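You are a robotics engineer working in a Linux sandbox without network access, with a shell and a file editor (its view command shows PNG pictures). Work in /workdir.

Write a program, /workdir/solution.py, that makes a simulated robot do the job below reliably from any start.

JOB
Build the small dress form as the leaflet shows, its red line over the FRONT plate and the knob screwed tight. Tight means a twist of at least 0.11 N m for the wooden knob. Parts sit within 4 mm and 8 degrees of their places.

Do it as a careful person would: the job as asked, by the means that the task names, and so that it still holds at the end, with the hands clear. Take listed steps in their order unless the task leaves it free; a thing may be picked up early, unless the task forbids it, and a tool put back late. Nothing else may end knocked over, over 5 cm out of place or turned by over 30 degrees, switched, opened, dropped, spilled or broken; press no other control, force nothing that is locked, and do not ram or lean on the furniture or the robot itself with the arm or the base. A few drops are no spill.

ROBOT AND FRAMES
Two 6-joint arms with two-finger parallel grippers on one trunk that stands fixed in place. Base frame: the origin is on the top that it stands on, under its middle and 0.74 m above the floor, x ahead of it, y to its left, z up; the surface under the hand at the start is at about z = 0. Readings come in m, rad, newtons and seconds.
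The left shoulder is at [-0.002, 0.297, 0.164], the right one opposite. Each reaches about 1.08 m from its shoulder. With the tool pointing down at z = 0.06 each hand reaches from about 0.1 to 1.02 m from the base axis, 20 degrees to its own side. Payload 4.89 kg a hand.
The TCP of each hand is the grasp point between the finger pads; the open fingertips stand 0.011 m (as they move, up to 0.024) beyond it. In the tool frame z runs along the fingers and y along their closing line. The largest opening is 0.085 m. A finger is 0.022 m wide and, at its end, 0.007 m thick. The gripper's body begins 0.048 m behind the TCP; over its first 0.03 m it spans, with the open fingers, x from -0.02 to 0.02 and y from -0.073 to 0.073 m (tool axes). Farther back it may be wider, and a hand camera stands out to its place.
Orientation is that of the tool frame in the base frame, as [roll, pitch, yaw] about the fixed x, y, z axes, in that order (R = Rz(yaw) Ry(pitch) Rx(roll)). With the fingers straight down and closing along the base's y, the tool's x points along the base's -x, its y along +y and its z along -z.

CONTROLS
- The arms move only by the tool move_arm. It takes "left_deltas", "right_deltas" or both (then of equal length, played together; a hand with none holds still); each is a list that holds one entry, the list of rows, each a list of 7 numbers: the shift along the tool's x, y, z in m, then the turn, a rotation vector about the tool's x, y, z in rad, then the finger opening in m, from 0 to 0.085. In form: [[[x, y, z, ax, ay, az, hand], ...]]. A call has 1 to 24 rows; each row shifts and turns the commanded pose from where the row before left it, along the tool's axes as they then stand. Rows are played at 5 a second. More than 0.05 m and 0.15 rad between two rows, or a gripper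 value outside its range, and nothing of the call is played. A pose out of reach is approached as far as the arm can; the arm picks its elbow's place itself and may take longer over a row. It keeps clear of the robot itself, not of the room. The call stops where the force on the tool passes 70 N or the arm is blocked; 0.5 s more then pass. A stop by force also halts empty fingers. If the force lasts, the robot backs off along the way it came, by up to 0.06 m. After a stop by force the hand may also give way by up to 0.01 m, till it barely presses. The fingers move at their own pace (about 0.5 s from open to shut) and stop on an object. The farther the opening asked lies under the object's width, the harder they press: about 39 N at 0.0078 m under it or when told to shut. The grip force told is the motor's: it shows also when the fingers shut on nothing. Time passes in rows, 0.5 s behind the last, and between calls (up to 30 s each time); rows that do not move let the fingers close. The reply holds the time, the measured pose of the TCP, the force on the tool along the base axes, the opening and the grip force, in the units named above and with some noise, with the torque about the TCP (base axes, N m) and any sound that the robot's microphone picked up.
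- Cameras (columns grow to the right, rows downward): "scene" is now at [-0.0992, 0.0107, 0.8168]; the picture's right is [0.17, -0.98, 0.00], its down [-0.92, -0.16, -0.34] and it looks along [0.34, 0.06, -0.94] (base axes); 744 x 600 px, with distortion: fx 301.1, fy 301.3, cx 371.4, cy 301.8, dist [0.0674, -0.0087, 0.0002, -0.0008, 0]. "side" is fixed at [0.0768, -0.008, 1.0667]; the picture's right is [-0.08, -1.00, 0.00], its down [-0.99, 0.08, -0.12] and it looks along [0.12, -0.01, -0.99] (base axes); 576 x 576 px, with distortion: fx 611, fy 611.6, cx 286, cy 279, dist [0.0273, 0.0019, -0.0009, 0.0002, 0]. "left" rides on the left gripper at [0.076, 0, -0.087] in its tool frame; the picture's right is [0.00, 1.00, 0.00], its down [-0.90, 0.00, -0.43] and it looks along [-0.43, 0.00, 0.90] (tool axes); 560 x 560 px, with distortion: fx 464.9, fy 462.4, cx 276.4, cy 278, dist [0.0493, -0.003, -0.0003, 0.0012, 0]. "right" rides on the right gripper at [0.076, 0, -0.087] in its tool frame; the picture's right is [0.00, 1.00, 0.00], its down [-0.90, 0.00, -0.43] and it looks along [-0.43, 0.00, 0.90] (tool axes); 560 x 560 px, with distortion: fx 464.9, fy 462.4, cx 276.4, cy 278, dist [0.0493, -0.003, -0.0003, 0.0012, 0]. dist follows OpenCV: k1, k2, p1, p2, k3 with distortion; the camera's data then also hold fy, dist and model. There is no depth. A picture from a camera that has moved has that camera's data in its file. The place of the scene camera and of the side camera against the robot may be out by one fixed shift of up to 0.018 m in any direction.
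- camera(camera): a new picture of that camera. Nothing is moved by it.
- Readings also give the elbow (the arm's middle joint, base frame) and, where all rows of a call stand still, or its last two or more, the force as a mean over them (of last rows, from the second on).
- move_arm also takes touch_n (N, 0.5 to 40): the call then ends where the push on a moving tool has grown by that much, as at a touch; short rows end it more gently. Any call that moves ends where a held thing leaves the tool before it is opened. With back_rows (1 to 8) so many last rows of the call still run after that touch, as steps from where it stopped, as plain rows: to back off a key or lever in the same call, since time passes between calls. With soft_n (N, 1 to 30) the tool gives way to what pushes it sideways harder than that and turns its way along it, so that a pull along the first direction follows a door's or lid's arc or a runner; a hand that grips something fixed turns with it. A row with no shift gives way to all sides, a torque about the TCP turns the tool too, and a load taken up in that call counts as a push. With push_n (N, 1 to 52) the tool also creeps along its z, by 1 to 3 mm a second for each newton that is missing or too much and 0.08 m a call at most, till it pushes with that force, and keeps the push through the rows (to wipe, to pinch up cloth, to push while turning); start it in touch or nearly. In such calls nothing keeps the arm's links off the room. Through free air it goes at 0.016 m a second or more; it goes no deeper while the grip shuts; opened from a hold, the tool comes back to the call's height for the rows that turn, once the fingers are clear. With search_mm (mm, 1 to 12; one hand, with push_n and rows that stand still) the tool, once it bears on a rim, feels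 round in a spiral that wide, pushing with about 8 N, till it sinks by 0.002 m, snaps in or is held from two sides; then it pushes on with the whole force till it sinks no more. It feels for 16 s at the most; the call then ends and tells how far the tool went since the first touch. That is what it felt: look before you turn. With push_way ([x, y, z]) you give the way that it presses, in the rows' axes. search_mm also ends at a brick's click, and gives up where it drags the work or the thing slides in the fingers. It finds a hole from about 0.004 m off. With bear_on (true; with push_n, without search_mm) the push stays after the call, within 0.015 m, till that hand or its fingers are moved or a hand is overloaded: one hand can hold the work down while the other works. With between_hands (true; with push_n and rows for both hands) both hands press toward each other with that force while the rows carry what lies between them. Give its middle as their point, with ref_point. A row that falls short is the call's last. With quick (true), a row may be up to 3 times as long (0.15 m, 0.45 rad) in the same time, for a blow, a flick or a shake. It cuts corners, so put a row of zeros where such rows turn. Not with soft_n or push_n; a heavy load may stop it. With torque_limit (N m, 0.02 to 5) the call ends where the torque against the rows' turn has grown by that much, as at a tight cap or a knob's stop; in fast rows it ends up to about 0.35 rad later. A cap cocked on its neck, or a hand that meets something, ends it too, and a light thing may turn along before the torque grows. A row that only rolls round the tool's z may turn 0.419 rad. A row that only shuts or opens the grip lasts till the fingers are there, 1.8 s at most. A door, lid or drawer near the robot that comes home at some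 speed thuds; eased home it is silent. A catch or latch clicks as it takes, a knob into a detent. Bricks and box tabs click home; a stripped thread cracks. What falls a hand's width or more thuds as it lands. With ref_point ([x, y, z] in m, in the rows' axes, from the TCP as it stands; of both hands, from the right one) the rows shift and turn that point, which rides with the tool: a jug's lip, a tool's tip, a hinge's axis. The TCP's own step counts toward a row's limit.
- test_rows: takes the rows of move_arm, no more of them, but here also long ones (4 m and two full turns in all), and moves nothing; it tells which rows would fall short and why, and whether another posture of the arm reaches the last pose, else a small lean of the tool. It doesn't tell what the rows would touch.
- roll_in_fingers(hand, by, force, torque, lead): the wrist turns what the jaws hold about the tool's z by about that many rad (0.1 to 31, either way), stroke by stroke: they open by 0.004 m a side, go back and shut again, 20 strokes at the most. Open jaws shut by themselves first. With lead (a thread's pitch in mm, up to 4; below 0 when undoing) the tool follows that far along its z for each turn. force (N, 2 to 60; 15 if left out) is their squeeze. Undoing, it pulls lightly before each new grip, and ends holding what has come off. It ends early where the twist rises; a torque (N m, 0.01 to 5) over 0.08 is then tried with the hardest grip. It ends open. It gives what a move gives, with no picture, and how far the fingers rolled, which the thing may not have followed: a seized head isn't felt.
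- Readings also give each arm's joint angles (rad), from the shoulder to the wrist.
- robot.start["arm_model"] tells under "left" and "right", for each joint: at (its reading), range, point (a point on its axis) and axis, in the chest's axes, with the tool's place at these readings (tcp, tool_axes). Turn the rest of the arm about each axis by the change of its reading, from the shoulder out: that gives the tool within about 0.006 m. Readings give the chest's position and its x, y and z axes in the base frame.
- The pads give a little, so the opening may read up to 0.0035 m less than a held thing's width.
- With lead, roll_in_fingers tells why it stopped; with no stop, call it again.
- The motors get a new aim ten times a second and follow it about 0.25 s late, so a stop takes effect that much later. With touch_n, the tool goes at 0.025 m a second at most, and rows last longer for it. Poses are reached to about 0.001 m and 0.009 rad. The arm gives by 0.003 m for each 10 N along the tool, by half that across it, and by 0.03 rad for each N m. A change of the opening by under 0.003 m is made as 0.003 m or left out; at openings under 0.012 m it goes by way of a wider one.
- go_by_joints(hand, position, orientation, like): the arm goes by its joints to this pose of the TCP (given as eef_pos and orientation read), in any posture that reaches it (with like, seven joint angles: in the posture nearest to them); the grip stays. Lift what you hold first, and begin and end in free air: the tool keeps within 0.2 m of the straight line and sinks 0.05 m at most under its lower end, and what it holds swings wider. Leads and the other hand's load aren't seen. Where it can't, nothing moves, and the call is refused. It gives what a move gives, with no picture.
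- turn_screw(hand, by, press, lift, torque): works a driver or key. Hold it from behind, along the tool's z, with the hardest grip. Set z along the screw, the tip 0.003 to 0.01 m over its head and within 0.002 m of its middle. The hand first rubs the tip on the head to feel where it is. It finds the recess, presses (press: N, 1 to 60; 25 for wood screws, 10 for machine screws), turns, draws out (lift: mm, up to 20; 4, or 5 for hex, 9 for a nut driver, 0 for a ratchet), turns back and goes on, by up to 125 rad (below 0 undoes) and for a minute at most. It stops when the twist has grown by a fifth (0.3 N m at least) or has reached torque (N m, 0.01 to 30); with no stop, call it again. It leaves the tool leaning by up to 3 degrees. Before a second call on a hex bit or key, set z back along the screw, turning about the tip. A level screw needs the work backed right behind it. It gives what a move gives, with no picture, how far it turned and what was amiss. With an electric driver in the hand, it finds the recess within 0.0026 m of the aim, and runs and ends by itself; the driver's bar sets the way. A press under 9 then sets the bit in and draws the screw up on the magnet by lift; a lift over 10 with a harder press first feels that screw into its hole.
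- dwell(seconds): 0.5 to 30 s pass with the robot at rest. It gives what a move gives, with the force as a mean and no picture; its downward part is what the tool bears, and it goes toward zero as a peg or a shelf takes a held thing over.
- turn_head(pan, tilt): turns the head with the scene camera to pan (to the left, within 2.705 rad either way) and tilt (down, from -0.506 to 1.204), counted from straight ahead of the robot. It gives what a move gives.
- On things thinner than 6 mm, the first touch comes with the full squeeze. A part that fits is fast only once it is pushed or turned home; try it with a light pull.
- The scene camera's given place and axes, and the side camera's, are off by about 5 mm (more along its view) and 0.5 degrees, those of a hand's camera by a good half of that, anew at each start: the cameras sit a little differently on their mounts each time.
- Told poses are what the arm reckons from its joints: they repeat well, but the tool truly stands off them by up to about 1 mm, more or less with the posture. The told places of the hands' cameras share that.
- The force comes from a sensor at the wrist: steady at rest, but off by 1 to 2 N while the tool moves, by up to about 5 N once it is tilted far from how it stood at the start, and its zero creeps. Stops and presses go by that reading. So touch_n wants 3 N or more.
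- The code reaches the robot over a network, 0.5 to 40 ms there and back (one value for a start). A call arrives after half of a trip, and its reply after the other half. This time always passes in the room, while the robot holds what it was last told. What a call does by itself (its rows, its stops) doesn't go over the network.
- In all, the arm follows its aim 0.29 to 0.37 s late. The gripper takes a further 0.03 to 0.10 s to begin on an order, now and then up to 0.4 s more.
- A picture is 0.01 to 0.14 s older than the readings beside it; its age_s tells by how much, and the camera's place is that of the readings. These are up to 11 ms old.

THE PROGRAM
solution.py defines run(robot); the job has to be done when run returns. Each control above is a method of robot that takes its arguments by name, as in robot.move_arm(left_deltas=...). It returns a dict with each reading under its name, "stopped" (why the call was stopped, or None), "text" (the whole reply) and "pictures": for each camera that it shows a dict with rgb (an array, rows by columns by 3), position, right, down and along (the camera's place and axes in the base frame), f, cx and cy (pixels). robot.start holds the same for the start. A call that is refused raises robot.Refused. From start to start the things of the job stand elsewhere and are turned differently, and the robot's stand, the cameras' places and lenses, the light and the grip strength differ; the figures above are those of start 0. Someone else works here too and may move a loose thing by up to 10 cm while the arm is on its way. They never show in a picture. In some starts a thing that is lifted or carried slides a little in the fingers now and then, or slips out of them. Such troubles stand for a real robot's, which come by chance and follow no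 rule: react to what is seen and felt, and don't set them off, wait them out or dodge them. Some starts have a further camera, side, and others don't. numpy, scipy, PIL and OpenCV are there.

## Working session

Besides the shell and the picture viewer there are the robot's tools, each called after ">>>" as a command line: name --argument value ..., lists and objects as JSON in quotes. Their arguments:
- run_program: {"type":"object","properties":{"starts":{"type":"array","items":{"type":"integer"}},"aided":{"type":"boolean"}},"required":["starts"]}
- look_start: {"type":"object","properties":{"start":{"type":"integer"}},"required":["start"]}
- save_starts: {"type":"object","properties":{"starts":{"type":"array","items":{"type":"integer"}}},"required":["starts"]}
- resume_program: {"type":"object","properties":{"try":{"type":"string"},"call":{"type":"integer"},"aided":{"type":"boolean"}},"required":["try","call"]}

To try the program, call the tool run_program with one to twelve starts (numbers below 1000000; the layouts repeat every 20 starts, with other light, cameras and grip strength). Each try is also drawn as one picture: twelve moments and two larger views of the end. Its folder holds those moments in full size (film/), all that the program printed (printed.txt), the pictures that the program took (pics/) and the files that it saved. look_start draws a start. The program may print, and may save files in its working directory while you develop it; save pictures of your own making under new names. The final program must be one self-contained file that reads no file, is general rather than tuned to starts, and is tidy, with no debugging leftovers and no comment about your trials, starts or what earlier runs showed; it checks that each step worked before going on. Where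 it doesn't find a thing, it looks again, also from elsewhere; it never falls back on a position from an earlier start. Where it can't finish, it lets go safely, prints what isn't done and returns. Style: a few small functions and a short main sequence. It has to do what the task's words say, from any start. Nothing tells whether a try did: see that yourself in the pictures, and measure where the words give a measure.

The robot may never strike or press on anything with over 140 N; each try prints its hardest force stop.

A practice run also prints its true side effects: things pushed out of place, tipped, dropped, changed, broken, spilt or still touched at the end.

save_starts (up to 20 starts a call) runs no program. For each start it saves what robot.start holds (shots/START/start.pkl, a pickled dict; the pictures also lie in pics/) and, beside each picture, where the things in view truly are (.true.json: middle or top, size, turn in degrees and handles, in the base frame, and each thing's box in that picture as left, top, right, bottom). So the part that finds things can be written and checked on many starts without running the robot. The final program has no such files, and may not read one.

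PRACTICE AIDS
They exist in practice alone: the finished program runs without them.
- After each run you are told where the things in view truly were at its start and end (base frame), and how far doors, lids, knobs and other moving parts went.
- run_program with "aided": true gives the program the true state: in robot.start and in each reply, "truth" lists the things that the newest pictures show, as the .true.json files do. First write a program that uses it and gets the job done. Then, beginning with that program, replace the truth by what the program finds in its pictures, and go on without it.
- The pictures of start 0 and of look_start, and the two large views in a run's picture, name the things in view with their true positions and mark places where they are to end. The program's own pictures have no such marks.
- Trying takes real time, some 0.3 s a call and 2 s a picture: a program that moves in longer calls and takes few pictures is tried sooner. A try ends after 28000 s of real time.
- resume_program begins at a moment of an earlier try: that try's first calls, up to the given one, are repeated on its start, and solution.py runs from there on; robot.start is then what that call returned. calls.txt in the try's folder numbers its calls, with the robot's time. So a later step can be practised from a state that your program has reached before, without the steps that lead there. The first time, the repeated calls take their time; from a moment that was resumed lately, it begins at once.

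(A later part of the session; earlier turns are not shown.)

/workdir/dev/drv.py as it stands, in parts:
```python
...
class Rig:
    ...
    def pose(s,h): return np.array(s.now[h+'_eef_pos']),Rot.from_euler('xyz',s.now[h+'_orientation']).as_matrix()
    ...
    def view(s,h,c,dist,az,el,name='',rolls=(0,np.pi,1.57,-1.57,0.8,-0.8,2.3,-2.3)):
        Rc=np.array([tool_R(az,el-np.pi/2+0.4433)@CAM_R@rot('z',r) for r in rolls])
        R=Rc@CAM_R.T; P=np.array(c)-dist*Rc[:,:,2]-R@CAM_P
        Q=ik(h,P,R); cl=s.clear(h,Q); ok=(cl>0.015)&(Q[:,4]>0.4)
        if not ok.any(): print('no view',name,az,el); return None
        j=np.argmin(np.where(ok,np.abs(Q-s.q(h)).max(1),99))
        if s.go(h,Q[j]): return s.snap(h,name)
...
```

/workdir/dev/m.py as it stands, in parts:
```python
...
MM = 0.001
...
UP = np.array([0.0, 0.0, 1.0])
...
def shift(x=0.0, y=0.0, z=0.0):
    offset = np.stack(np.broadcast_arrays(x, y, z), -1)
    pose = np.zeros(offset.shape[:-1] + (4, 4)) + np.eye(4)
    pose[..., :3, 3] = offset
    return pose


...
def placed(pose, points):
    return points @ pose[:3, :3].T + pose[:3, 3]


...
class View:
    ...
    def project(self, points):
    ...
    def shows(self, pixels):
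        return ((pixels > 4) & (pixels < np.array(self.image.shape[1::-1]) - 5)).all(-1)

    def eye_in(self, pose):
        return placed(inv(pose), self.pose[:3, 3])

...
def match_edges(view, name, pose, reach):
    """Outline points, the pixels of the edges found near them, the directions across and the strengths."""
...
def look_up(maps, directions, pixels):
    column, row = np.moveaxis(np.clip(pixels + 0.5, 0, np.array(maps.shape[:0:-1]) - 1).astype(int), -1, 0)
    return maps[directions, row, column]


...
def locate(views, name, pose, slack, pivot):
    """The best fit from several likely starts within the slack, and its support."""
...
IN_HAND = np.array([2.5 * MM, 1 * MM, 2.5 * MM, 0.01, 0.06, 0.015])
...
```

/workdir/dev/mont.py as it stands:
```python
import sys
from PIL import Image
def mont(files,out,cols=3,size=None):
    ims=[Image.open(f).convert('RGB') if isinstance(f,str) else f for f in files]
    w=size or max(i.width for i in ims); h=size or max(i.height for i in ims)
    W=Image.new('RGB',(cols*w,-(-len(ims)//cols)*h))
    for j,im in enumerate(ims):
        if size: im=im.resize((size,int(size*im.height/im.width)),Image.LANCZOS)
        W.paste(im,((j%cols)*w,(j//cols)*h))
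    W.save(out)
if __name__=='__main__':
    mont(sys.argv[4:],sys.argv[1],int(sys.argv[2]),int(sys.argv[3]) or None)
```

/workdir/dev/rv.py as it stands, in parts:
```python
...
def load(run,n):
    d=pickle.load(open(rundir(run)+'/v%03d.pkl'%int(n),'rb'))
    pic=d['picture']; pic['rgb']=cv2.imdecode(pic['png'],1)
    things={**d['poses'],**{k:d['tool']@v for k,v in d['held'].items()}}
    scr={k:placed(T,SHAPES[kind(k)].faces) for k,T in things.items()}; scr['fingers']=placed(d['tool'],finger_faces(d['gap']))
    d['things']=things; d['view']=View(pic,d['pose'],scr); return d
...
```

>>> run_program --starts '[100,103,104,105,106,107,109,110,111,112,114,116]'

```text
start 100: the program ran to its end; ended at 1143 s after 436 calls; force stops 0; side effects: none; picture: runs/024_start100/film.png
truly, at the start (base frame, m): iron foot middle [0.173, 0.028, 0.019], turned -86.0 degrees; square pole middle [0.181, 0.293, 0.131], turned -90.0 degrees; pin dish middle [0.164, 0.19, 0.021], turned -90.0 degrees; wooden column middle [0.069, 0.293, 0.029], turned -90.0 degrees; hip piece middle [0.139, -0.089, 0.033], turned -86.0 degrees; waist piece middle [0.141, -0.192, 0.022], turned -88.0 degrees; bust piece middle [0.28, -0.086, 0.046], turned -86.0 degrees; neck plate middle [0.064, 0.225, 0.013], turned -90.0 degrees; arm middle [0.223, -0.213, 0.083], turned -88.0 degrees; arm middle [0.274, -0.211, 0.083], turned -88.0 degrees; wooden knob middle [0.064, 0.159, 0.022], turned -90.0 degrees; dress form leaflet middle [0.394, 0.0, 0.133], turned -91.0 degrees; body parts board middle [0.19, -0.138, 0.067], turned -88.0 degrees; stand parts board middle [0.119, 0.225, 0.017], turned -90.0 degrees
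truly, at the end (base frame, m): iron foot middle [0.173, 0.028, 0.019], turned -86.0 degrees; square pole middle [0.174, 0.027, 0.135], turned -87.0 degrees; pin dish middle [0.173, 0.028, 0.044], turned -177.0 degrees; wooden column middle [0.173, 0.028, 0.063], turned -87.0 degrees; hip piece middle [0.175, 0.027, 0.109], turned -87.0 degrees; waist piece middle [0.173, 0.027, 0.148], turned -87.0 degrees; bust piece middle [0.171, 0.026, 0.2], turned -87.0 degrees; neck plate middle [0.174, 0.026, 0.243], turned -87.0 degrees; arm middle [0.171, 0.081, 0.159], turned 93.0 degrees; arm middle [0.176, -0.026, 0.159], turned -87.0 degrees; wooden knob middle [0.174, 0.026, 0.262], turned -27.0 degrees
END {'MISHAP': 0, 'hunt': 1}

start 103: the program ran to its end; ended at 1104 s after 413 calls; force stops 0; side effects: none; picture: runs/024_start103/film.png
truly, at the start (base frame, m): iron foot middle [0.146, -0.012, 0.019], turned -80.0 degrees; square pole middle [0.182, 0.293, 0.131], turned -92.0 degrees; pin dish middle [0.162, 0.191, 0.021], turned -92.0 degrees; wooden column middle [0.07, 0.297, 0.029], turned -92.0 degrees; hip piece middle [0.08, -0.184, 0.033], turned -91.0 degrees; waist piece middle [0.076, -0.288, 0.022], turned -91.0 degrees; bust piece middle [0.175, -0.19, 0.046], turned -91.0 degrees; neck plate middle [0.063, 0.229, 0.013], turned -92.0 degrees; arm middle [0.157, -0.314, 0.083], turned -91.0 degrees; arm middle [0.207, -0.315, 0.083], turned -91.0 degrees; wooden knob middle [0.061, 0.163, 0.022], turned -92.0 degrees; dress form leaflet middle [0.408, 0.013, 0.133], turned -101.0 degrees; body parts board middle [0.13, -0.237, 0.067], turned -91.0 degrees
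truly, at the end (base frame, m): iron foot middle [0.146, -0.012, 0.019], turned -80.0 degrees; square pole middle [0.147, -0.011, 0.135], turned -82.0 degrees; pin dish middle [0.146, -0.012, 0.044], turned -171.0 degrees; wooden column middle [0.146, -0.012, 0.063], turned 9.0 degrees; hip piece middle [0.148, -0.011, 0.109], turned -81.0 degrees; waist piece middle [0.147, -0.011, 0.148], turned -82.0 degrees; bust piece middle [0.144, -0.011, 0.2], turned -82.0 degrees; neck plate middle [0.147, -0.01, 0.243], turned -172.0 degrees; arm middle [0.155, -0.064, 0.159], turned -83.0 degrees; arm middle [0.14, 0.041, 0.159], turned 98.0 degrees; wooden knob middle [0.147, -0.01, 0.262], turned -82.0 degrees
END {'MISHAP': 1, 'hunt': 0}

start 104: the program ran to its end; ended at 996 s after 389 calls; force stops 0; side effects: none; picture: runs/024_start104/film.png
truly, at the start (base frame, m): iron foot middle [0.143, -0.026, 0.019], turned -100.0 degrees; square pole middle [0.181, 0.293, 0.131], turned -90.0 degrees; pin dish middle [0.164, 0.19, 0.021], turned -90.0 degrees; wooden column middle [0.069, 0.293, 0.029], turned -90.0 degrees; hip piece middle [0.08, -0.184, 0.033], turned -89.0 degrees; waist piece middle [0.083, -0.288, 0.022], turned -86.0 degrees; bust piece middle [0.176, -0.184, 0.046], turned -89.0 degrees; neck plate middle [0.064, 0.225, 0.013], turned -90.0 degrees; arm middle [0.165, -0.309, 0.083], turned -88.0 degrees; arm middle [0.215, -0.307, 0.083], turned -88.0 degrees; wooden knob middle [0.064, 0.159, 0.022], turned -90.0 degrees; dress form leaflet middle [0.401, 0.037, 0.133], turned -85.0 degrees; body parts board middle [0.133, -0.234, 0.067], turned -88.0 degrees; stand parts board middle [0.119, 0.225, 0.017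], turned -90.0 degrees
truly, at the end (base frame, m): iron foot middle [0.143, -0.026, 0.019], turned -100.0 degrees; square pole middle [0.143, -0.026, 0.135], turned -101.0 degrees; pin dish middle [0.143, -0.026, 0.044], turned -101.0 degrees; wooden column middle [0.143, -0.026, 0.063], turned -101.0 degrees; hip piece middle [0.144, -0.026, 0.109], turned -103.0 degrees; waist piece middle [0.143, -0.026, 0.148], turned -102.0 degrees; bust piece middle [0.14, -0.025, 0.2], turned -103.0 degrees; neck plate middle [0.144, -0.026, 0.243], turned 77.0 degrees; arm middle [0.132, -0.078, 0.159], turned -103.0 degrees; arm middle [0.155, 0.027, 0.159], turned 79.0 degrees; wooden knob middle [0.143, -0.025, 0.262], turned -157.0 degrees
END {'MISHAP': 0, 'hunt': 0}

start 105: the program ran to its end; ended at 1014 s after 406 calls; force stops 0; side effects: none; picture: runs/024_start105/film.png
truly, at the start (base frame, m): iron foot middle [0.174, 0.019, 0.019], turned -71.0 degrees; square pole middle [0.18, 0.297, 0.131], turned -86.0 degrees; pin dish middle [0.17, 0.193, 0.021], turned -86.0 degrees; wooden column middle [0.068, 0.289, 0.029], turned -86.0 degrees; hip piece middle [0.069, -0.156, 0.033], turned -86.0 degrees; waist piece middle [0.076, -0.259, 0.022], turned -86.0 degrees; bust piece middle [0.164, -0.153, 0.046], turned -86.0 degrees; neck plate middle [0.068, 0.221, 0.013], turned -86.0 degrees; arm middle [0.157, -0.278, 0.083], turned -86.0 degrees; arm middle [0.209, -0.274, 0.083], turned -86.0 degrees; wooden knob middle [0.073, 0.155, 0.022], turned -86.0 degrees; dress form leaflet middle [0.396, -0.018, 0.133], turned -95.0 degrees; body parts board middle [0.124, -0.204, 0.067], turned -86.0 degrees
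truly, at the end (base frame, m): iron foot middle [0.174, 0.02, 0.019], turned -71.0 degrees; square pole middle [0.174, 0.021, 0.135], turned -71.0 degrees; pin dish middle [0.174, 0.02, 0.044], turned -162.0 degrees; wooden column middle [0.174, 0.02, 0.063], turned -71.0 degrees; hip piece middle [0.176, 0.021, 0.109], turned -70.0 degrees; waist piece middle [0.174, 0.021, 0.148], turned -70.0 degrees; bust piece middle [0.171, 0.021, 0.2], turned -71.0 degrees; neck plate middle [0.174, 0.022, 0.243], turned 109.0 degrees; arm middle [0.192, -0.03, 0.159], turned -73.0 degrees; arm middle [0.157, 0.071, 0.159], turned 109.0 degrees; wooden knob middle [0.174, 0.023, 0.262], turned 174.0 degrees
END {'MISHAP': 0, 'hunt': 0}

start 106: the simulator could not run this start; take another

start 107: the program ran to its end; ended at 1443 s after 541 calls; force stops 0; side effects: none; picture: runs/024_start107/film.png
truly, at the start (base frame, m): iron foot middle [0.169, 0.014, 0.019], turned -76.0 degrees; square pole middle [0.181, 0.293, 0.131], turned -90.0 degrees; pin dish middle [0.164, 0.19, 0.021], turned -90.0 degrees; wooden column middle [0.069, 0.293, 0.029], turned -90.0 degrees; hip piece middle [0.053, -0.177, 0.033], turned -76.0 degrees; waist piece middle [0.077, -0.278, 0.022], turned -76.0 degrees; bust piece middle [0.146, -0.158, 0.046], turned -76.0 degrees; neck plate middle [0.064, 0.225, 0.013], turned -90.0 degrees; arm middle [0.161, -0.282, 0.083], turned -76.0 degrees; arm middle [0.209, -0.27, 0.083], turned -76.0 degrees; wooden knob middle [0.064, 0.159, 0.022], turned -90.0 degrees; dress form leaflet middle [0.365, 0.01, 0.133], turned -92.0 degrees; body parts board middle [0.115, -0.215, 0.067], turned -76.0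 degrees
truly, at the end (base frame, m): iron foot middle [0.17, 0.015, 0.019], turned -80.0 degrees; square pole middle [0.17, 0.016, 0.135], turned 10.0 degrees; pin dish middle [0.17, 0.015, 0.044], turned -170.0 degrees; wooden column middle [0.17, 0.015, 0.063], turned -81.0 degrees; hip piece middle [0.171, 0.016, 0.109], turned -80.0 degrees; waist piece middle [0.17, 0.016, 0.148], turned -80.0 degrees; bust piece middle [0.167, 0.015, 0.2], turned -82.0 degrees; neck plate middle [0.17, 0.016, 0.243], turned -171.0 degrees; arm middle [0.179, -0.037, 0.159], turned -81.0 degrees; arm middle [0.162, 0.068, 0.159], turned 98.0 degrees; wooden knob middle [0.171, 0.016, 0.262], turned -22.0 degrees
END {'MISHAP': 1, 'hunt': 1}

start 109: the program ran to its end; ended at 1368 s after 517 calls; force stops 0; side effects: none; picture: runs/024_start109/film.png
truly, at the start (base frame, m): iron foot middle [0.157, -0.025, 0.019], turned -82.0 degrees; square pole middle [0.177, 0.302, 0.131], turned -93.0 degrees; pin dish middle [0.156, 0.2, 0.021], turned -93.0 degrees; wooden column middle [0.066, 0.307, 0.029], turned -93.0 degrees; hip piece middle [0.146, -0.192, 0.033], turned -89.0 degrees; waist piece middle [0.146, -0.296, 0.022], turned -89.0 degrees; bust piece middle [0.241, -0.196, 0.046], turned -89.0 degrees; neck plate middle [0.057, 0.24, 0.013], turned -93.0 degrees; arm middle [0.227, -0.319, 0.083], turned -89.0 degrees; arm middle [0.276, -0.319, 0.083], turned -89.0 degrees; wooden knob middle [0.054, 0.174, 0.022], turned -93.0 degrees; dress form leaflet middle [0.409, -0.024, 0.133], turned -93.0 degrees; body parts board middle [0.196, -0.244, 0.067], turned -89.0 degrees
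truly, at the end (base frame, m): iron foot middle [0.157, -0.025, 0.019], turned -82.0 degrees; square pole middle [0.157, -0.024, 0.135], turned -82.0 degrees; pin dish middle [0.157, -0.025, 0.044], turned -173.0 degrees; wooden column middle [0.157, -0.025, 0.063], turned -81.0 degrees; hip piece middle [0.159, -0.024, 0.109], turned -83.0 degrees; waist piece middle [0.158, -0.024, 0.148], turned -82.0 degrees; bust piece middle [0.154, -0.024, 0.2], turned -82.0 degrees; neck plate middle [0.158, -0.023, 0.243], turned -82.0 degrees; arm middle [0.165, -0.077, 0.159], turned -82.0 degrees; arm middle [0.151, 0.029, 0.159], turned 98.0 degrees; wooden knob middle [0.158, -0.023, 0.262], turned 38.0 degrees
END {'MISHAP': 0, 'hunt': 0}

start 110: the program ran to its end; ended at 1055 s after 413 calls; force stops 0; side effects: none; picture: runs/024_start110/film.png
truly, at the start (base frame, m): iron foot middle [0.168, 0.003, 0.019], turned -105.0 degrees; square pole middle [0.182, 0.291, 0.131], turned -89.0 degrees; pin dish middle [0.167, 0.188, 0.021], turned -89.0 degrees; wooden column middle [0.07, 0.289, 0.029], turned -89.0 degrees; hip piece middle [0.086, -0.154, 0.033], turned -90.0 degrees; waist piece middle [0.087, -0.258, 0.022], turned -88.0 degrees; bust piece middle [0.181, -0.156, 0.046], turned -89.0 degrees; neck plate middle [0.066, 0.221, 0.013], turned -89.0 degrees; arm middle [0.169, -0.281, 0.083], turned -88.0 degrees; arm middle [0.218, -0.279, 0.083], turned -88.0 degrees; wooden knob middle [0.067, 0.155, 0.022], turned -89.0 degrees; dress form leaflet middle [0.403, -0.035, 0.133], turned -79.0 degrees; body parts board middle [0.137, -0.205, 0.067], turned -88.0 degrees
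truly, at the end (base frame, m): iron foot middle [0.168, 0.003, 0.019], turned -105.0 degrees; square pole middle [0.168, 0.003, 0.135], turned -107.0 degrees; pin dish middle [0.168, 0.003, 0.044], turned 75.0 degrees; wooden column middle [0.168, 0.003, 0.063], turned -106.0 degrees; hip piece middle [0.169, 0.003, 0.109], turned -107.0 degrees; waist piece middle [0.168, 0.004, 0.148], turned -107.0 degrees; bust piece middle [0.165, 0.005, 0.2], turned -107.0 degrees; neck plate middle [0.168, 0.004, 0.243], turned 73.0 degrees; arm middle [0.184, 0.055, 0.159], turned 73.0 degrees; arm middle [0.152, -0.047, 0.159], turned -107.0 degrees; wooden knob middle [0.168, 0.004, 0.262], turned -166.0 degrees
END {'MISHAP': 0, 'hunt': 0}

start 111: the program ran to its end; ended at 274 s after 130 calls; force stops 0; side effects: form pole is still touched; picture: runs/024_start111/film.png
truly, at the start (base frame, m): iron foot middle [0.138, 0.028, 0.019], turned -88.0 degrees; square pole middle [0.181, 0.293, 0.131], turned -90.0 degrees; pin dish middle [0.164, 0.19, 0.021], turned -90.0 degrees; wooden column middle [0.069, 0.293, 0.029], turned -90.0 degrees; hip piece middle [0.105, -0.16, 0.033], turned -92.0 degrees; waist piece middle [0.101, -0.265, 0.022], turned -92.0 degrees; bust piece middle [0.2, -0.167, 0.046], turned -92.0 degrees; neck plate middle [0.064, 0.225, 0.013], turned -90.0 degrees; arm middle [0.18, -0.29, 0.083], turned -92.0 degrees; arm middle [0.231, -0.292, 0.083], turned -92.0 degrees; wooden knob middle [0.064, 0.159, 0.022], turned -90.0 degrees; dress form leaflet middle [0.39, -0.013, 0.133], turned -86.0 degrees; body parts board middle [0.154, -0.214, 0.067], turned -92.0 degrees
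truly, at the end (base frame, m): iron foot middle [0.138, 0.028, 0.019], turned -88.0 degrees; square pole middle [0.136, 0.028, 0.15], turned -88.0 degrees; pin dish middle [0.163, 0.184, 0.021], turned -91.0 degrees; wooden column middle [0.07, 0.289, 0.029], turned -91.0 degrees; hip piece middle [0.105, -0.16, 0.033], turned -92.0 degrees; waist piece middle [0.101, -0.265, 0.022], turned -92.0 degrees; bust piece middle [0.2, -0.167, 0.046], turned -92.0 degrees; neck plate middle [0.064, 0.221, 0.013], turned -91.0 degrees; arm middle [0.18, -0.29, 0.083], turned -92.0 degrees; arm middle [0.231, -0.292, 0.083], turned -92.0 degrees; wooden knob middle [0.063, 0.155, 0.022], turned -91.0 degrees; dress form leaflet middle [0.39, -0.013, 0.133], turned -86.0 degrees; stand parts board middle [0.119, 0.22, 0.017], turned -91.0 degrees; body parts board middle [0.154, -0.214, 0.067], turned -92.0 degrees
CRASH Abort()

start 112: the program ran to its end; ended at 1012 s after 387 calls; force stops 0; side effects: none; picture: runs/024_start112/film.png
truly, at the start (base frame, m): iron foot middle [0.162, -0.038, 0.019], turned -86.0 degrees; square pole middle [0.182, 0.291, 0.131], turned -90.0 degrees; pin dish middle [0.164, 0.189, 0.021], turned -90.0 degrees; wooden column middle [0.07, 0.292, 0.029], turned -90.0 degrees; hip piece middle [0.073, -0.176, 0.033], turned -89.0 degrees; waist piece middle [0.074, -0.28, 0.022], turned -89.0 degrees; bust piece middle [0.168, -0.178, 0.046], turned -88.0 degrees; neck plate middle [0.064, 0.224, 0.013], turned -90.0 degrees; arm middle [0.156, -0.302, 0.083], turned -88.0 degrees; arm middle [0.206, -0.3, 0.083], turned -88.0 degrees; wooden knob middle [0.064, 0.158, 0.022], turned -90.0 degrees;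 body parts board middle [0.125, -0.227, 0.067], turned -88.0 degrees; dress form leaflet middle [0.375, -0.037, 0.133], turned -82.0 degrees
truly, at the end (base frame, m): iron foot middle [0.162, -0.038, 0.019], turned -86.0 degrees; square pole middle [0.162, -0.038, 0.135], turned -86.0 degrees; pin dish middle [0.162, -0.038, 0.044], turned -176.0 degrees; wooden column middle [0.162, -0.038, 0.063], turned 93.0 degrees; hip piece middle [0.164, -0.038, 0.109], turned -87.0 degrees; waist piece middle [0.162, -0.038, 0.148], turned -86.0 degrees; bust piece middle [0.159, -0.038, 0.2], turned -87.0 degrees; neck plate middle [0.162, -0.037, 0.243], turned 93.0 degrees; arm middle [0.165, -0.092, 0.159], turned -87.0 degrees; arm middle [0.16, 0.015, 0.159], turned 93.0 degrees; wooden knob middle [0.162, -0.037, 0.262], turned -27.0 degrees
END {'MISHAP': 0, 'hunt': 0}

start 114: the program ran to its end; ended at 1022 s after 391 calls; force stops 0; side effects: none; picture: runs/024_start114/film.png
truly, at the start (base frame, m): iron foot middle [0.158, -0.026, 0.019], turned -107.0 degrees; square pole middle [0.181, 0.293, 0.131], turned -90.0 degrees; pin dish middle [0.164, 0.19, 0.021], turned -90.0 degrees; wooden column middle [0.069, 0.293, 0.029], turned -90.0 degrees; hip piece middle [0.073, -0.176, 0.033], turned -89.0 degrees; waist piece middle [0.074, -0.28, 0.022], turned -89.0 degrees; bust piece middle [0.168, -0.178, 0.046], turned -88.0 degrees; neck plate middle [0.064, 0.225, 0.013], turned -90.0 degrees; arm middle [0.156, -0.302, 0.083], turned -88.0 degrees; arm middle [0.206, -0.3, 0.083], turned -88.0 degrees; wooden knob middle [0.064, 0.159, 0.022], turned -90.0 degrees; dress form leaflet middle [0.412, 0.006, 0.133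], turned -97.0 degrees; body parts board middle [0.125, -0.227, 0.067], turned -88.0 degrees
truly, at the end (base frame, m): iron foot middle [0.158, -0.026, 0.019], turned -107.0 degrees; square pole middle [0.159, -0.026, 0.135], turned -108.0 degrees; pin dish middle [0.158, -0.026, 0.044], turned -108.0 degrees; wooden column middle [0.158, -0.026, 0.063], turned -108.0 degrees; hip piece middle [0.16, -0.026, 0.109], turned -110.0 degrees; waist piece middle [0.159, -0.026, 0.148], turned -109.0 degrees; bust piece middle [0.156, -0.025, 0.2], turned -109.0 degrees; neck plate middle [0.16, -0.026, 0.243], turned -19.0 degrees; arm middle [0.176, 0.026, 0.159], turned 72.0 degrees; arm middle [0.143, -0.076, 0.159], turned -109.0 degrees; wooden knob middle [0.159, -0.026, 0.262], turned 73.0 degrees
END {'MISHAP': 0, 'hunt': 0}

start 116: the program ran to its end; ended at 1119 s after 421 calls; force stops 0; side effects: none; picture: runs/024_start116/film.png
truly, at the start (base frame, m): iron foot middle [0.139, 0.008, 0.019], turned -93.0 degrees; square pole middle [0.175, 0.295, 0.131], turned -92.0 degrees; pin dish middle [0.155, 0.193, 0.021], turned -92.0 degrees; wooden column middle [0.063, 0.299, 0.029], turned -92.0 degrees; hip piece middle [0.091, -0.182, 0.033], turned -69.0 degrees; waist piece middle [0.126, -0.28, 0.022], turned -69.0 degrees; bust piece middle [0.181, -0.151, 0.046], turned -71.0 degrees; neck plate middle [0.056, 0.231, 0.013], turned -92.0 degrees; arm middle [0.21, -0.273, 0.083], turned -69.0 degrees; arm middle [0.256, -0.256, 0.083], turned -69.0 degrees; wooden knob middle [0.054, 0.165, 0.022], turned -92.0 degrees; dress form leaflet middle [0.386, -0.008, 0.133], turned -99.0 degrees; body parts board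 middle [0.156, -0.212, 0.067], turned -69.0 degrees
truly, at the end (base frame, m): iron foot middle [0.139, 0.008, 0.019], turned -93.0 degrees; square pole middle [0.139, 0.008, 0.135], turned -93.0 degrees; pin dish middle [0.139, 0.008, 0.044], turned -93.0 degrees; wooden column middle [0.139, 0.008, 0.063], turned -3.0 degrees; hip piece middle [0.141, 0.008, 0.109], turned -93.0 degrees; waist piece middle [0.139, 0.008, 0.148], turned -93.0 degrees; bust piece middle [0.136, 0.008, 0.2], turned -94.0 degrees; neck plate middle [0.139, 0.008, 0.243], turned 86.0 degrees; arm middle [0.136, -0.045, 0.159], turned -94.0 degrees; arm middle [0.143, 0.06, 0.159], turned 86.0 degrees; wooden knob middle [0.139, 0.008, 0.262], turned -35.0 degrees
END {'MISHAP': 0, 'hunt': 0}
```

```bash
cd /workdir/runs; sed -n '/===== pole/,$p' 024_start111/log.txt | grep -v "^travel\|^peep" | sed 's/stopped: stopped in.*/stop/' | cut -c1-140 | head -70; for s in 103 107; do grep -B10 -A22 MISHAP 024_start$s/log.txt | grep -v "^travel\|^snap\|^peep" | sed 's/stopped: stopped in.*/stop/' | cut -c1-140; echo; done
```

```text
===== pole 136.800
snap 18 146.400
relocate pole [-0.088 -1.01   0.527  2.208 -3.933 -0.294] 0.930 True
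plan pole 4 15
take pole right [   0.     9.1  126.7 1872.5 1872.5 -590.4] 0.010
snap 19 156.600
relocate pole [-0.173  1.091 -0.003 -0.032  1.037  0.004] 0.952 True
gap 0.010 22.1 [-1.6  2.5  0.3]
lifted pole 0.010 0.800
lifted pole 0.010 0.900
snap 20 168.300
snap 21 171.100
in hand pole [ 0.7 -0.2  0.5 -6.   2.8  0.7] 0.955
base foot [ 0.3 -1.5  0.1 -0.2 -0.   7.4] 0.947
snap 22 175.200
in hand pole [ 0.341 -0.008  0.228 -3.284 -3.162 -1.164] 0.956
base foot [-0.092  0.398  0.022  0.116 -0.605  2.068] 0.966
stop
try (0, 0) 0.000 True 23.661 [-1.5  1.9  0.1]
snap 23 181.300
snap 24 182.900
in hand pole [ 0.7 -1.1 -0.4 -1.6 -7.4 -2.9] 0.954
base foot [ 0.063 -0.637  0.032 -0.071  0.144  2.883] 0.948
snap 25 186.700
in hand pole [ 0.1  1.4 -0.3  8.2  0.8  0.2] 0.959
base foot [ 0.069  0.564 -0.049  0.618 -0.915 -2.556] 0.963
stop
try (0, 0) 0.000 True 23.110 [-1.8  1.5 -0.1]
snap 26 192.700
snap 27 194.300
in hand pole [-0.133 -0.326  0.435  0.312 -0.347 -0.153] 0.954
base foot [ 0.041 -0.222  0.032 -0.267  0.052  3.882] 0.949
snap 28 198.100
in hand pole [-0.7  0.4  0.3 -2.7  5.7  2.5] 0.957
base foot [-0.055  0.549 -0.003 -0.022 -0.464 -1.048] 0.969
stop
try (1.2, 0) 0.000 True 23.669 [-2.4  2.2  0.4]
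snap 29 204.100
snap 30 205.700
in hand pole [ 0.535 -0.53   0.114  0.818 -3.919 -1.703] 0.956
base foot [ 0.019 -0.595  0.034 -0.219  0.097  0.297] 0.938
snap 31 209.500
in hand pole [-0.214  0.34   0.149  0.922  0.825  0.236] 0.955
base foot [ 0.038  0.19   0.012  0.027 -0.443 -1.014] 0.957
stop
try (-1.2, 0) 0.000 True 23.989 [-2.3  1.2  0.6]
snap 32 215.200
snap 33 216.800
in hand pole [ 0.76  -0.436 -0.001  1.092 -3.556 -1.591] 0.955
base foot [ 0.257 -0.091  0.021 -0.217  0.125 -0.443] 0.942
snap 34 220.700
in hand pole [-0.9  0.3  0.2 -1.6  4.1  1.7] 0.955
base foot [-0.176  0.152  0.087 -0.054 -0.055  3.192] 0.962
stop
try (0, 1.2) 0.000 True 24.286 [-2.   2.   0.5]
snap 35 226.600
snap 36 228.200
in hand pole [ 0.6 -1.3 -0.2 -6.  -3.7 -1.5] 0.952
base foot [ 0.15  -0.269  0.006 -0.164  0.163 -3.81 ] 0.944
snap 37 232.100
in hand pole [-0.019  0.788  0.003  1.397  1.178  0.61 ] 0.953
base foot [-0.152  0.455  0.054 -0.074 -0.291  1.38 ] 0.960
stop
try (0, -1.2) 0.000 True 23.986 [-2.1  1.6  0.5]
snap 38 238.100
snap 39 239.700
in hand pole [-0.4 -1.1 -0.4 -4.1 -0.5  0.1] 0.952
base foot [-0.174 -0.435  0.015 -0.19   0.169  0.574] 0.934
snap 40 243.500
in hand pole [ 0.1  0.9  0.5  4.1 -0.6 -0.4] 0.958
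relocate neck plate [-0.385  1.511 -0.031 -0.069 -0.06   0.939] 0.891 True
plan neck plate 4 77
take neck plate left [    3.1    -0.6    27.8 -3089.2   304.3   324.7] 0.030
relocate neck plate [-0.179  0.113  0.016  0.029 -0.026  1.029] 0.810 True
gap 0.029 22.9 [ 0.8 -1.8  0.8]
lifted neck plate 0.029 0.600
MISHAP it slipped out of the fingers
inspect neck plate [  62.5  230.8    8.3    1.     2.9 1518.3] 0.911 True
plan neck plate 4 73
take neck plate right [  -0.    -0.    26.   307.9 3126.5   -0. ] 0.030
relocate neck plate [-0.528  1.254 -0.002 -0.051 -0.024  1.416] 0.864 True
gap 0.029 22.7 [-0.1  0.1  0.4]
lifted neck plate 0.029 1.100
lifted neck plate 0.029 1.300
in hand neck plate [-2.2  0.7  0.1  1.7 10.1  1.1] 0.845
base pole [ -0.4   0.5  -0.1 -11.8 -10.8  -2.9] 0.864
--
relocate second arm [ -2.6   0.8   1.2  -7.2 -45.3 -30.1] 0.933 True
seated second arm [ -2.6   0.8   1.2  -7.2 -45.3 -30.1] 0 0
===== first arm 1092.000
relocate first arm [  1.2  -5.6   0.4   2.5   0.7 -39.8] 0.906 True
seated first arm [  1.2  -5.6   0.4   2.5   0.7 -39.8] 0 0
END {'MISHAP': 1, 'hunt': 0}

take neck plate left [    3.1    -0.6    27.8 -3089.2   304.3   324.7] 0.030
relocate neck plate [-0.036 -0.096 -0.002  0.017 -0.084 -1.044] 0.788 True
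gap 0.029 42.5 [ 1.3 -0.1 -0.1]
lifted neck plate 0.029 0.600
lifted neck plate 0.029 0.700
MISHAP it slipped out of the fingers
hunt neck plate [ 0.115 -0.025  0.   ] 60 0.925 [   46.1  -101.8    12.2  1929.4 -2465.    -28.6]
inspect neck plate [   46.3  -102.3    10.4 -1978.1  2438.     24.1] 0.916 True
plan neck plate 4 0
plan neck plate 0 0
plan neck plate 0 0
plan neck plate 0 0
plan neck plate 0 0
plan neck plate 0 0
plan neck plate 10 61
take neck plate left [   7.4   -1.5  -19.1 -763.8   75.2 2850.4] 0.029
--
relocate second arm [ -4.   -1.3   0.6   8.7 -39.6 -23.2] 0.773 True
seated second arm [ -4.   -1.3   0.6   8.7 -39.6 -23.2] 0 0
===== first arm 1430.400
relocate first arm [  2.3  -6.7   0.5   3.2 -10.6 -12.7] 0.820 True
seated first arm [  2.3  -6.7   0.5   3.2 -10.6 -12.7] 0 0
END {'MISHAP': 1, 'hunt': 1}
```

```bash
cd /workdir/dev; sed -n '/^snap 40/,$p' ../runs/024_start111/log.txt | grep -v "^peep" | sed 's/stopped: stopped in.*/stop/' | cut -c1-140 | head -32; grep "calibrate" ../runs/024_start111/log.txt; python rv.py 24.111 3 500 22:pole,foot@foot,60,0,0,37 25:pole,foot@foot,60,0,0,37 21:pole,foot; echo; for s in ../runs/019* ../runs/024*; do echo -n "${s:8} "; awk '/^=====/{printf " %s:", substr($2,1,2)} /^try/{printf "%s", ($0~/False/)?"o":"x"}' $s/log.txt; echo; done
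```

```text
snap 40 243.500
in hand pole [ 0.1  0.9  0.5  4.1 -0.6 -0.4] 0.958
base foot [-0.002  0.567 -0.095  0.877 -0.554 -1.076] 0.961
stop
try (2.5, 0) 0.000 True 24.399 [-2.5  2.8  0.1]
snap 41 249.500
travel right [ 0.836  0.14   1.741  1.447  1.146 -2.429] [0.016 0.036] 2
snap 42 251.100
in hand pole [ 0.1 -1.7 -0.3 -8.9 -0.4 -0. ] 0.954
base foot [ 0.031 -0.571  0.025 -0.065  0.325  0.997] 0.944
travel right [ 0.842  0.067  1.889  1.532  1.149 -2.42 ] [0.036 0.035] 2
snap 43 255.100
in hand pole [ 0.13   0.437 -0.2    2.178 -0.413 -0.067] 0.957
base foot [ 0.024  0.461 -0.029  0.327 -0.336 -1.02 ] 0.954
stop
try (-2.5, 0) 0.000 True 24.037 [-2.1  1.1  0.6]
MISHAP it would not go on
MISHAP there is no room to put it down
MISHAP there is no room to put it down
MISHAP there is no room to put it down
MISHAP there is no room to put it down
MISHAP there is no room to put it down
MISHAP there is no room to put it down
MISHAP there is no room to put it down
MISHAP there is no room to put it down
MISHAP there is no room to put it down
Traceback (most recent call last):
  File "solution.py", line 1475, in build_in
    bring(rig, name)
    ~~~~~^^^^^^^^^^^
  File "solution.py", line 1441, in bring
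    put_aside(rig, name)
calibrate left 4 [-0.5 -0.6 -5.3 -5.8  0.2  6. ] [  137.1    26.7     0.     -0.     -0.  -3122.9]
calibrate right 4 [ 1.5  0.1  7.7 -2.   3.   2.9] [  138.4    26.9     0.     -0.     -0.  -3113.4]

019_start1  po:o di:o co:o hi:o wa:o bu:o ne:o kn:x fi:o se:xo fi:
019_start13  po:o di:o co:o hi:o wa:o bu:o ne:o kn:x fi:o se:o fi:
019_start16  po:o di:o co:o hi:o wa:o bu:o ne:o kn:x fi:xo se:xx
019_start17  po:o di:o co:o hi:o wa:o bu:o ne:o kn:x fi:o se:o fi:
019_start18  po:o di:o co:o hi:o wa:o bu:o ne:o kn:x fi:o se:xo fi:
019_start19  po:o di:o co:o hi:o wa:o bu:o ne:o kn:x fi:o se:o fi:
019_start2  po:o di:o co:o hi:o wa:o bu:o ne:o kn:x fi:o se:o fi:
019_start3  po:o di:o co:o hi:o wa:o bu:o ne:o kn:o
024_start100  po:o di:o co:o hi:o wa:o bu:xo ne:o kn:x fi:o se:o fi:
024_start103  po:o di:o co:o hi:o wa:o bu:o ne:o kn:x fi:o se:o fi:
024_start104  po:o di:o co:o hi:o wa:o bu:o ne:o kn:x fi:o se:o fi:
024_start105  po:o di:o co:o hi:o wa:o bu:o ne:o kn:x fi:o se:xxxxxo fi:
024_start107  po:o di:o co:o hi:o wa:o bu:o ne:o kn:x fi:o se:o fi:
024_start109  po:o di:o co:o hi:o wa:o bu:o ne:o kn:x fi:o se:o fi:
024_start110  po:o di:o co:o hi:o wa:o bu:o ne:o kn:x fi:o se:o fi:
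024_start111  po:xxxxxxxx
024_start112  po:o di:o co:o hi:o wa:o bu:o ne:o kn:x fi:o se:o fi:
024_start114  po:o di:o co:o hi:o wa:o bu:o ne:o kn:x fi:o se:o fi:
024_start116  po:o di:o co:o hi:o wa:o bu:o ne:o kn:x fi:o se:o fi:
```

View /workdir/pics/a.png

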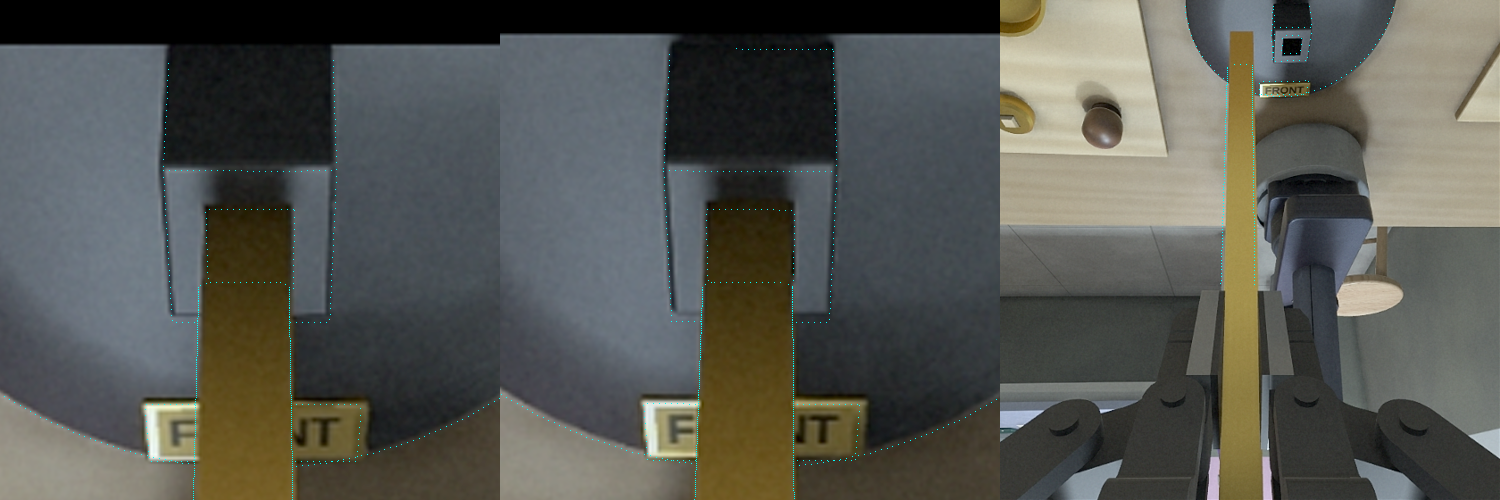

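```bash
cd /workdir/dev; sed -n '/===== second/,$p' ../runs/024_start105/log.txt | grep -v "^travel\|^peep\|^stopped" | cut -c1-100 | grep "snap\|try\|take\|in hand\|base" | paste -sd' ' | sed 's/snap/\nsnap/g' | cut -c1-250; python rv.py 24.111 3 420 19:pole 20:pole 21:pole; cp ../pics/a.png ../pics/b.png; n=$(sed -n '/===== second/,$p' ../runs/024_start105/log.txt | grep -B5 -m1 "^try" | grep snap | tail -1 | cut -d' ' -f2); python rv.py 24.105 3 420 $((n-1)):second,bust $n:second,bust@second,70,-10,0,-20 $((n+15)):second,bust@second,70,-10,0,-20;  python - <<'E'
from PIL import Image
a,b=Image.open('../pics/a.png'),Image.open('../pics/b.png'); c=Image.new('RGB',(max(a.width,b.width),a.height+b.height)); c.paste(b,(0,0)); c.paste(a,(0,b.height)); c.save('../pics/a.png')
E
```

```text
snap 86 901.000 take second arm left [   5.6   -1.5   -3.4  410.1 3114.7   -0. ] 0.021 
snap 87 907.800 
snap 88 920.500 
snap 89 924.700 in hand second arm [ 1.   0.3 -0.8 14.9 -3.1  3. ] 0.789 base bust [-0.7  1.8 -0.3 -8.2 -1.6 -7.7] 0.803 
snap 90 931.200 in hand second arm [ 0.6 -0.2 -0.6  2.8 -3.  12.1] 0.835 base bust [ -1.2   2.9   0.1  -5.9  -2.1 -29.4] 0.813 try (0, 0) 0.000 True 13.325 [-0.4  0.5  1.3] try (0, 0) 0.087 True 13.627 [-0.4  0.2  0.9] 
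snap 91 943.300 
snap 92 945.900 in hand second arm [ -0.3   0.1   0.6  -2.2   5.8 -13.1] 0.784 base bust [-0.8  1.7 -0.3 -7.4 -2.8 -7. ] 0.820 
snap 93 952.600 in hand second arm [-0.   0.4 -0.2  2.5 -4.9 13.8] 0.812 base bust [ -1.8   2.9   0.2  -4.7  -2.  -21.7] 0.778 try (0, 0) 0.000 True 13.411 [-1.   0.4  1.1] try (0, 0) 0.087 True 13.414 [-1.1  0.   1.4] try (0, 0) -0.087 True 14.539 [
snap 94 969.000 
snap 95 971.700 in hand second arm [ 0.  -0.4  0.2 -4.4  7.6 -0.8] 0.762 base bust [-1.1  1.5 -0.5 -6.3 -3.7 -2.9] 0.812 
snap 96 978.500 in hand second arm [ 0.4  0.2 -0.4 -0.  -6.4 -2.4] 0.785 base bust [ -1.9   3.    0.5  -7.6  -3.1 -25.4] 0.766 try (1.2, 0) 0.000 False 2.881 [0.1 0.6 1. ] 
snap 97 998.800 
snap 98 1001.800 
snap 99 1006.200 
snap 100 1009.400Traceback (most recent call last):
  File "/workdir/dev/rv.py", line 25, in <module>
    a,_,z=a.partition('@'); n,_,names=a.partition(':'); d=load(run,n); th=d['things']
                                                          ~~~~^^^^^^^
  File "/workdir/dev/rv.py", line 8, in load
    d=pickle.load(open(rundir(run)+'/v%03d.pkl'%int(n),'rb'))
                  ~~~~^^^^^^^^^^^^^^^^^^^^^^^^^^^^^^^^^^^^^^
FileNotFoundError: [Errno 2] No such file or directory: '../runs/024_start105/v105.pkl'
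```

View /workdir/pics/a.png

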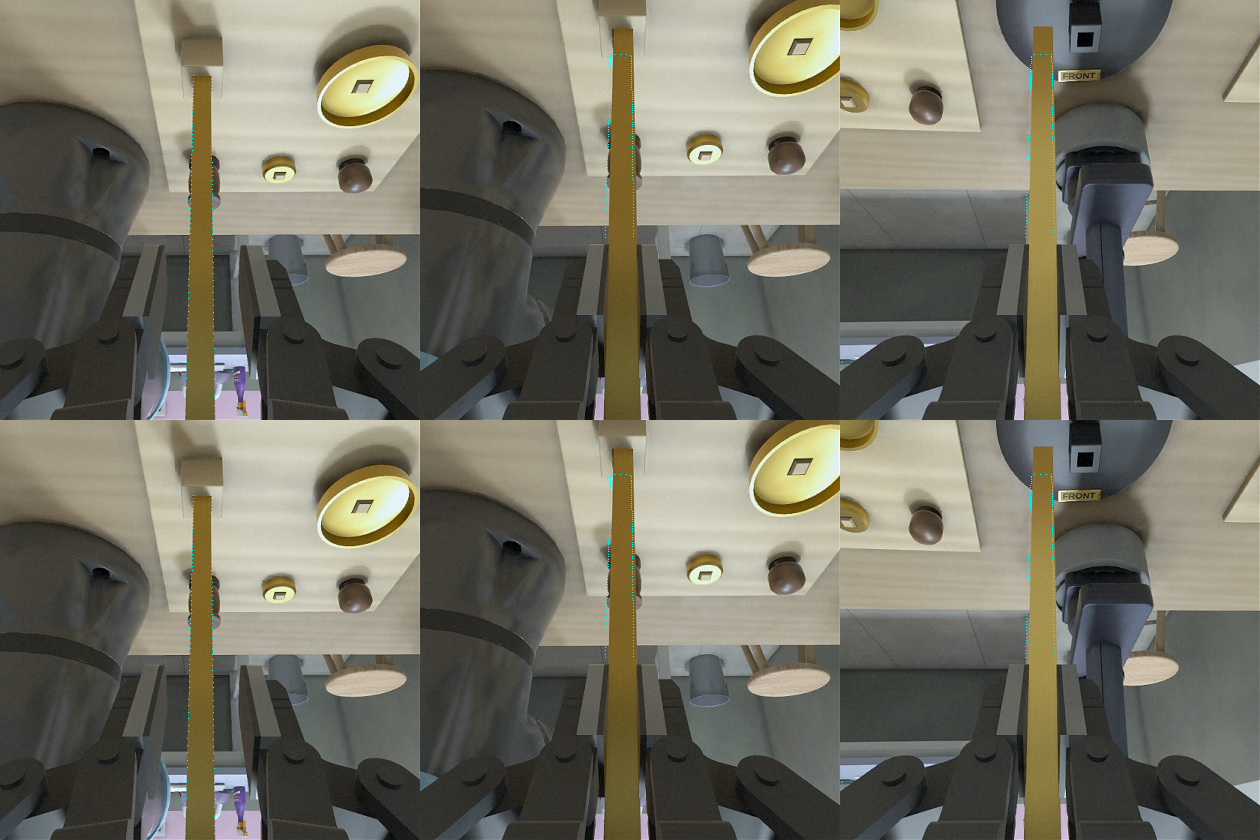

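```bash
cd /workdir/dev; export OMP_NUM_THREADS=1; for s in ../runs/019* ../runs/024*; do sed -n '/===== first arm/,$p' $s/log.txt | grep "^try.*True\|^seat " | awk '{printf "%s%s ", ($1=="seat")?"s":"T", ($1=="seat")?$2:$6} END{printf "| "}'; done; echo; cat > t32.py <<'E'
from rv import *
def evidence(views, name, pose): return sum((match_edges(view, name, pose, 1.5)[3] - 0.4).sum() for view in views)
for r in sorted(glob.glob('../runs/019*')+glob.glob('../runs/024*')):
    run=r[8:11]+'.'+r.split('start')[1]; out=[]
    for n in range(16,34):
        try: d=load(run,n)
        except Exception: break
        if 'pole' not in d['held']: continue
        v=d['view']; pose,s=locate([v],'pole',d['things']['pole'],IN_HAND,d['tool']@shift(z=.012))
        zs=np.arange(-50,8,1.); e=np.array([evidence([v],'pole',pose@shift(z=z*MM)) for z in zs])
        out.append('%3d(%4.1f)'%(zs[e.argmax()],e.max()-e[50]))
        if len(out)==3: break
    print(run,*out,end=' | ')
E
python t32.py
```

```text
s-0.619 T19.213 s-0.289 | s-1.381 s-0.604 | T22.367 s-1.302 T49.337 T22.035 | s-1.624 s-0.995 | s-0.483 T17.843 s-0.707 | s-1.505 s-0.403 | s-0.380 s-1.021 | | s-0.620 s0.496 | s-0.717 s-2.159 | s0.146 s-0.541 | s-0.391 T13.325 T13.627 T13.411 T13.414 T14.539 s-2.209 | s-0.592 s-1.559 | s-1.443 s-0.723 | s-0.106 s-1.198 | | s0.149 s-1.693 | s0.393 s0.151 | s-1.353 s-1.613 | 
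019.1   0( 0.0)   1( 0.7)   1( 1.3) | 019.13   1( 0.8)   0( 0.0)  -1( 0.3) | 019.16   0( 0.0)   0( 0.0)   0( 0.0) | 019.17   1( 1.6)   0( 0.0)   1( 0.5) | 019.18  -1( 0.6)   0( 0.0)   1( 1.0) | 019.19   1( 1.0)   0( 0.0)   0( 0.0) | 019.2   1( 1.2)   0( 0.0)   1( 0.6) | 019.3   1( 0.6)   0( 0.0)  -1( 0.4) | 024.100   0( 0.0)   1( 0.0)   0( 0.0) | 024.103   0( 0.0)   0( 0.0)  -1( 0.0) | 024.104   0( 0.0)   0( 0.0)   0( 0.0) | 024.105   0( 0.0)   0( 0.0)   1( 0.5) | 024.107   0( 0.0)   0( 0.0)   0( 0.0) | 024.109   0( 0.0)   1( 0.5)   1( 0.4) | 024.110   7( 1.2)  -1( 0.3)   0( 0.0) | 024.111   4( 1.7)   4( 1.3)  -1( 0.0) | 024.112   0( 0.0)   1( 0.1)   1( 0.0) | 024.114   0( 0.0)   1( 0.3)   1( 0.7) | 024.116  -1( 0.0)   1( 0.5)   0( 0.0) | 
```

```bash
cd /workdir/dev; export OMP_NUM_THREADS=1; cat > t32.py <<'E'
from rv import *
def lower_end(view, pose):
    points, *_, strength = match_edges(view, "pole", pose @ shift(z=-0.06), 2)
    order = np.argsort(-points[:, 2])
    return points[order, 2][np.argmax(np.cumsum(strength[order] - 0.5))] - 0.06
for r in sorted(glob.glob('../runs/01[489]*')+glob.glob('../runs/024*')):
    run=r[8:11]+'.'+r.split('start')[1]; out=[]
    for n in range(14,34):
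        try: d=load(run,n)
        except Exception: break
        if 'pole' not in d['held']: continue
        v=d['view']; pose,s=locate([v],'pole',d['things']['pole'],IN_HAND,d['tool']@shift(z=.012))
        out.append('%3.0f'%(lower_end(v,pose)*1000))
        if len(out)==(3 if '111' not in run else 12): break
    print(run,*out,end=' | ')
E
python t32.py
```

```text
014.13 -12 -14 | 014.19   1  -4 | 014.8   2 -13 | 018.0 -18   1 -12 | 018.1 -18   1 -13 | 018.8 -22   1 -12 | 019.1 -21   1 -13 | 019.13 -20  -0 -11 | 019.16 -20   1 -14 | 019.17 -21  -4 -13 | 019.18 -21  -9 -12 | 019.19 -20   2 -13 | 019.2   1   1   1 | 019.3 -19   1 -12 | 024.100 -20   1 -14 | 024.103 -19   1 -15 | 024.104 -20   1 -13 | 024.105 -20  -7 -12 | 024.107 -21  -1 -14 | 024.109 -22   1 -13 | 024.110 -20   1 -13 | 024.111 -21 -22 -15 -17 -20 -14 -18 -22 -14 -19 -22 -14 | 024.112 -21   1 -13 | 024.114 -20  -8 -13 | 024.116 -19   0 -12 | 
```

```bash
cd /workdir/dev; export OMP_NUM_THREADS=1; cat > t32.py <<'E'
from rv import *
def lower_end(view, pose):
    heights = np.arange(0.04, -0.06, -0.001)
    facing = view.eye_in(pose) * [1, 1, 0]
    line = heights[:, None] * UP + 0.005 * facing / abs(facing).max()
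    pixels = view.project(placed(pose, line))
    red, green, blue = look_up(view.image.transpose(2, 0, 1), slice(None), pixels) + 8
    tint = blue / green
    global TT; TT=tint
    return heights[np.argmin((abs(tint - np.median(tint[:30])) < 0.15) & view.shows(pixels) | (heights > 0.01))]
for r in sorted(glob.glob('../runs/01[489]*')+glob.glob('../runs/024*')):
    run=r[8:11]+'.'+r.split('start')[1]; out=[]
    for n in range(14,34):
        try: d=load(run,n)
        except Exception: break
        if 'pole' not in d['held']: continue
        v=d['view']; pose,s=locate([v],'pole',d['things']['pole'],IN_HAND,d['tool']@shift(z=.012))
        out.append('%3.0f'%(lower_end(v,pose)*1000))
        if len(out)==1: out[0]+='(%.2f %.2f)'%(np.median(TT[:30]),np.median(TT[45:60]))
        if len(out)==(3 if '111' not in run else 12): break
    print(run,*out,end=' | ')
E
python t32.py
```

```text
014.13   1(0.32 0.64)   2 | 014.19   1(0.30 0.91)   2 | 014.8   2(0.36 0.76)   1 | 018.0   1(0.32 0.66)   1  -0 | 018.1   1(0.29 0.62)   1   1 | 018.8   2(0.30 0.59)   1  -0 | 019.1   2(0.29 0.66)  -0   2 | 019.13   1(0.31 0.61)  -0   1 | 019.16   2(0.29 0.57)   1   1 | 019.17   1(0.31 0.60)   1   1 | 019.18   1(0.31 0.61)   1   2 | 019.19   1(0.28 0.61)   1   1 | 019.2   1(0.30 0.59)   2   1 | 019.3   1(0.27 0.58)   1  -0 | 024.100   1(0.31 0.59)   1  -0 | 024.103   1(0.31 0.58)   1   1 | 024.104   1(0.27 0.58)   2   2 | 024.105   1(0.30 0.69)   1  -0 | 024.107   1(0.30 0.60)   2   2 | 024.109   1(0.27 0.58)   1   2 | 024.110   2(0.28 0.58)   2   2 | 024.111 -21(0.35 0.34) -21 -12 -16 -20  -9 -15 -21 -12 -17 -21 -11 | 024.112   2(0.30 0.61)   2   1 | 024.114   1(0.31 0.59)   1   2 | 024.116   1(0.32 0.64)   1  -0 | 
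```

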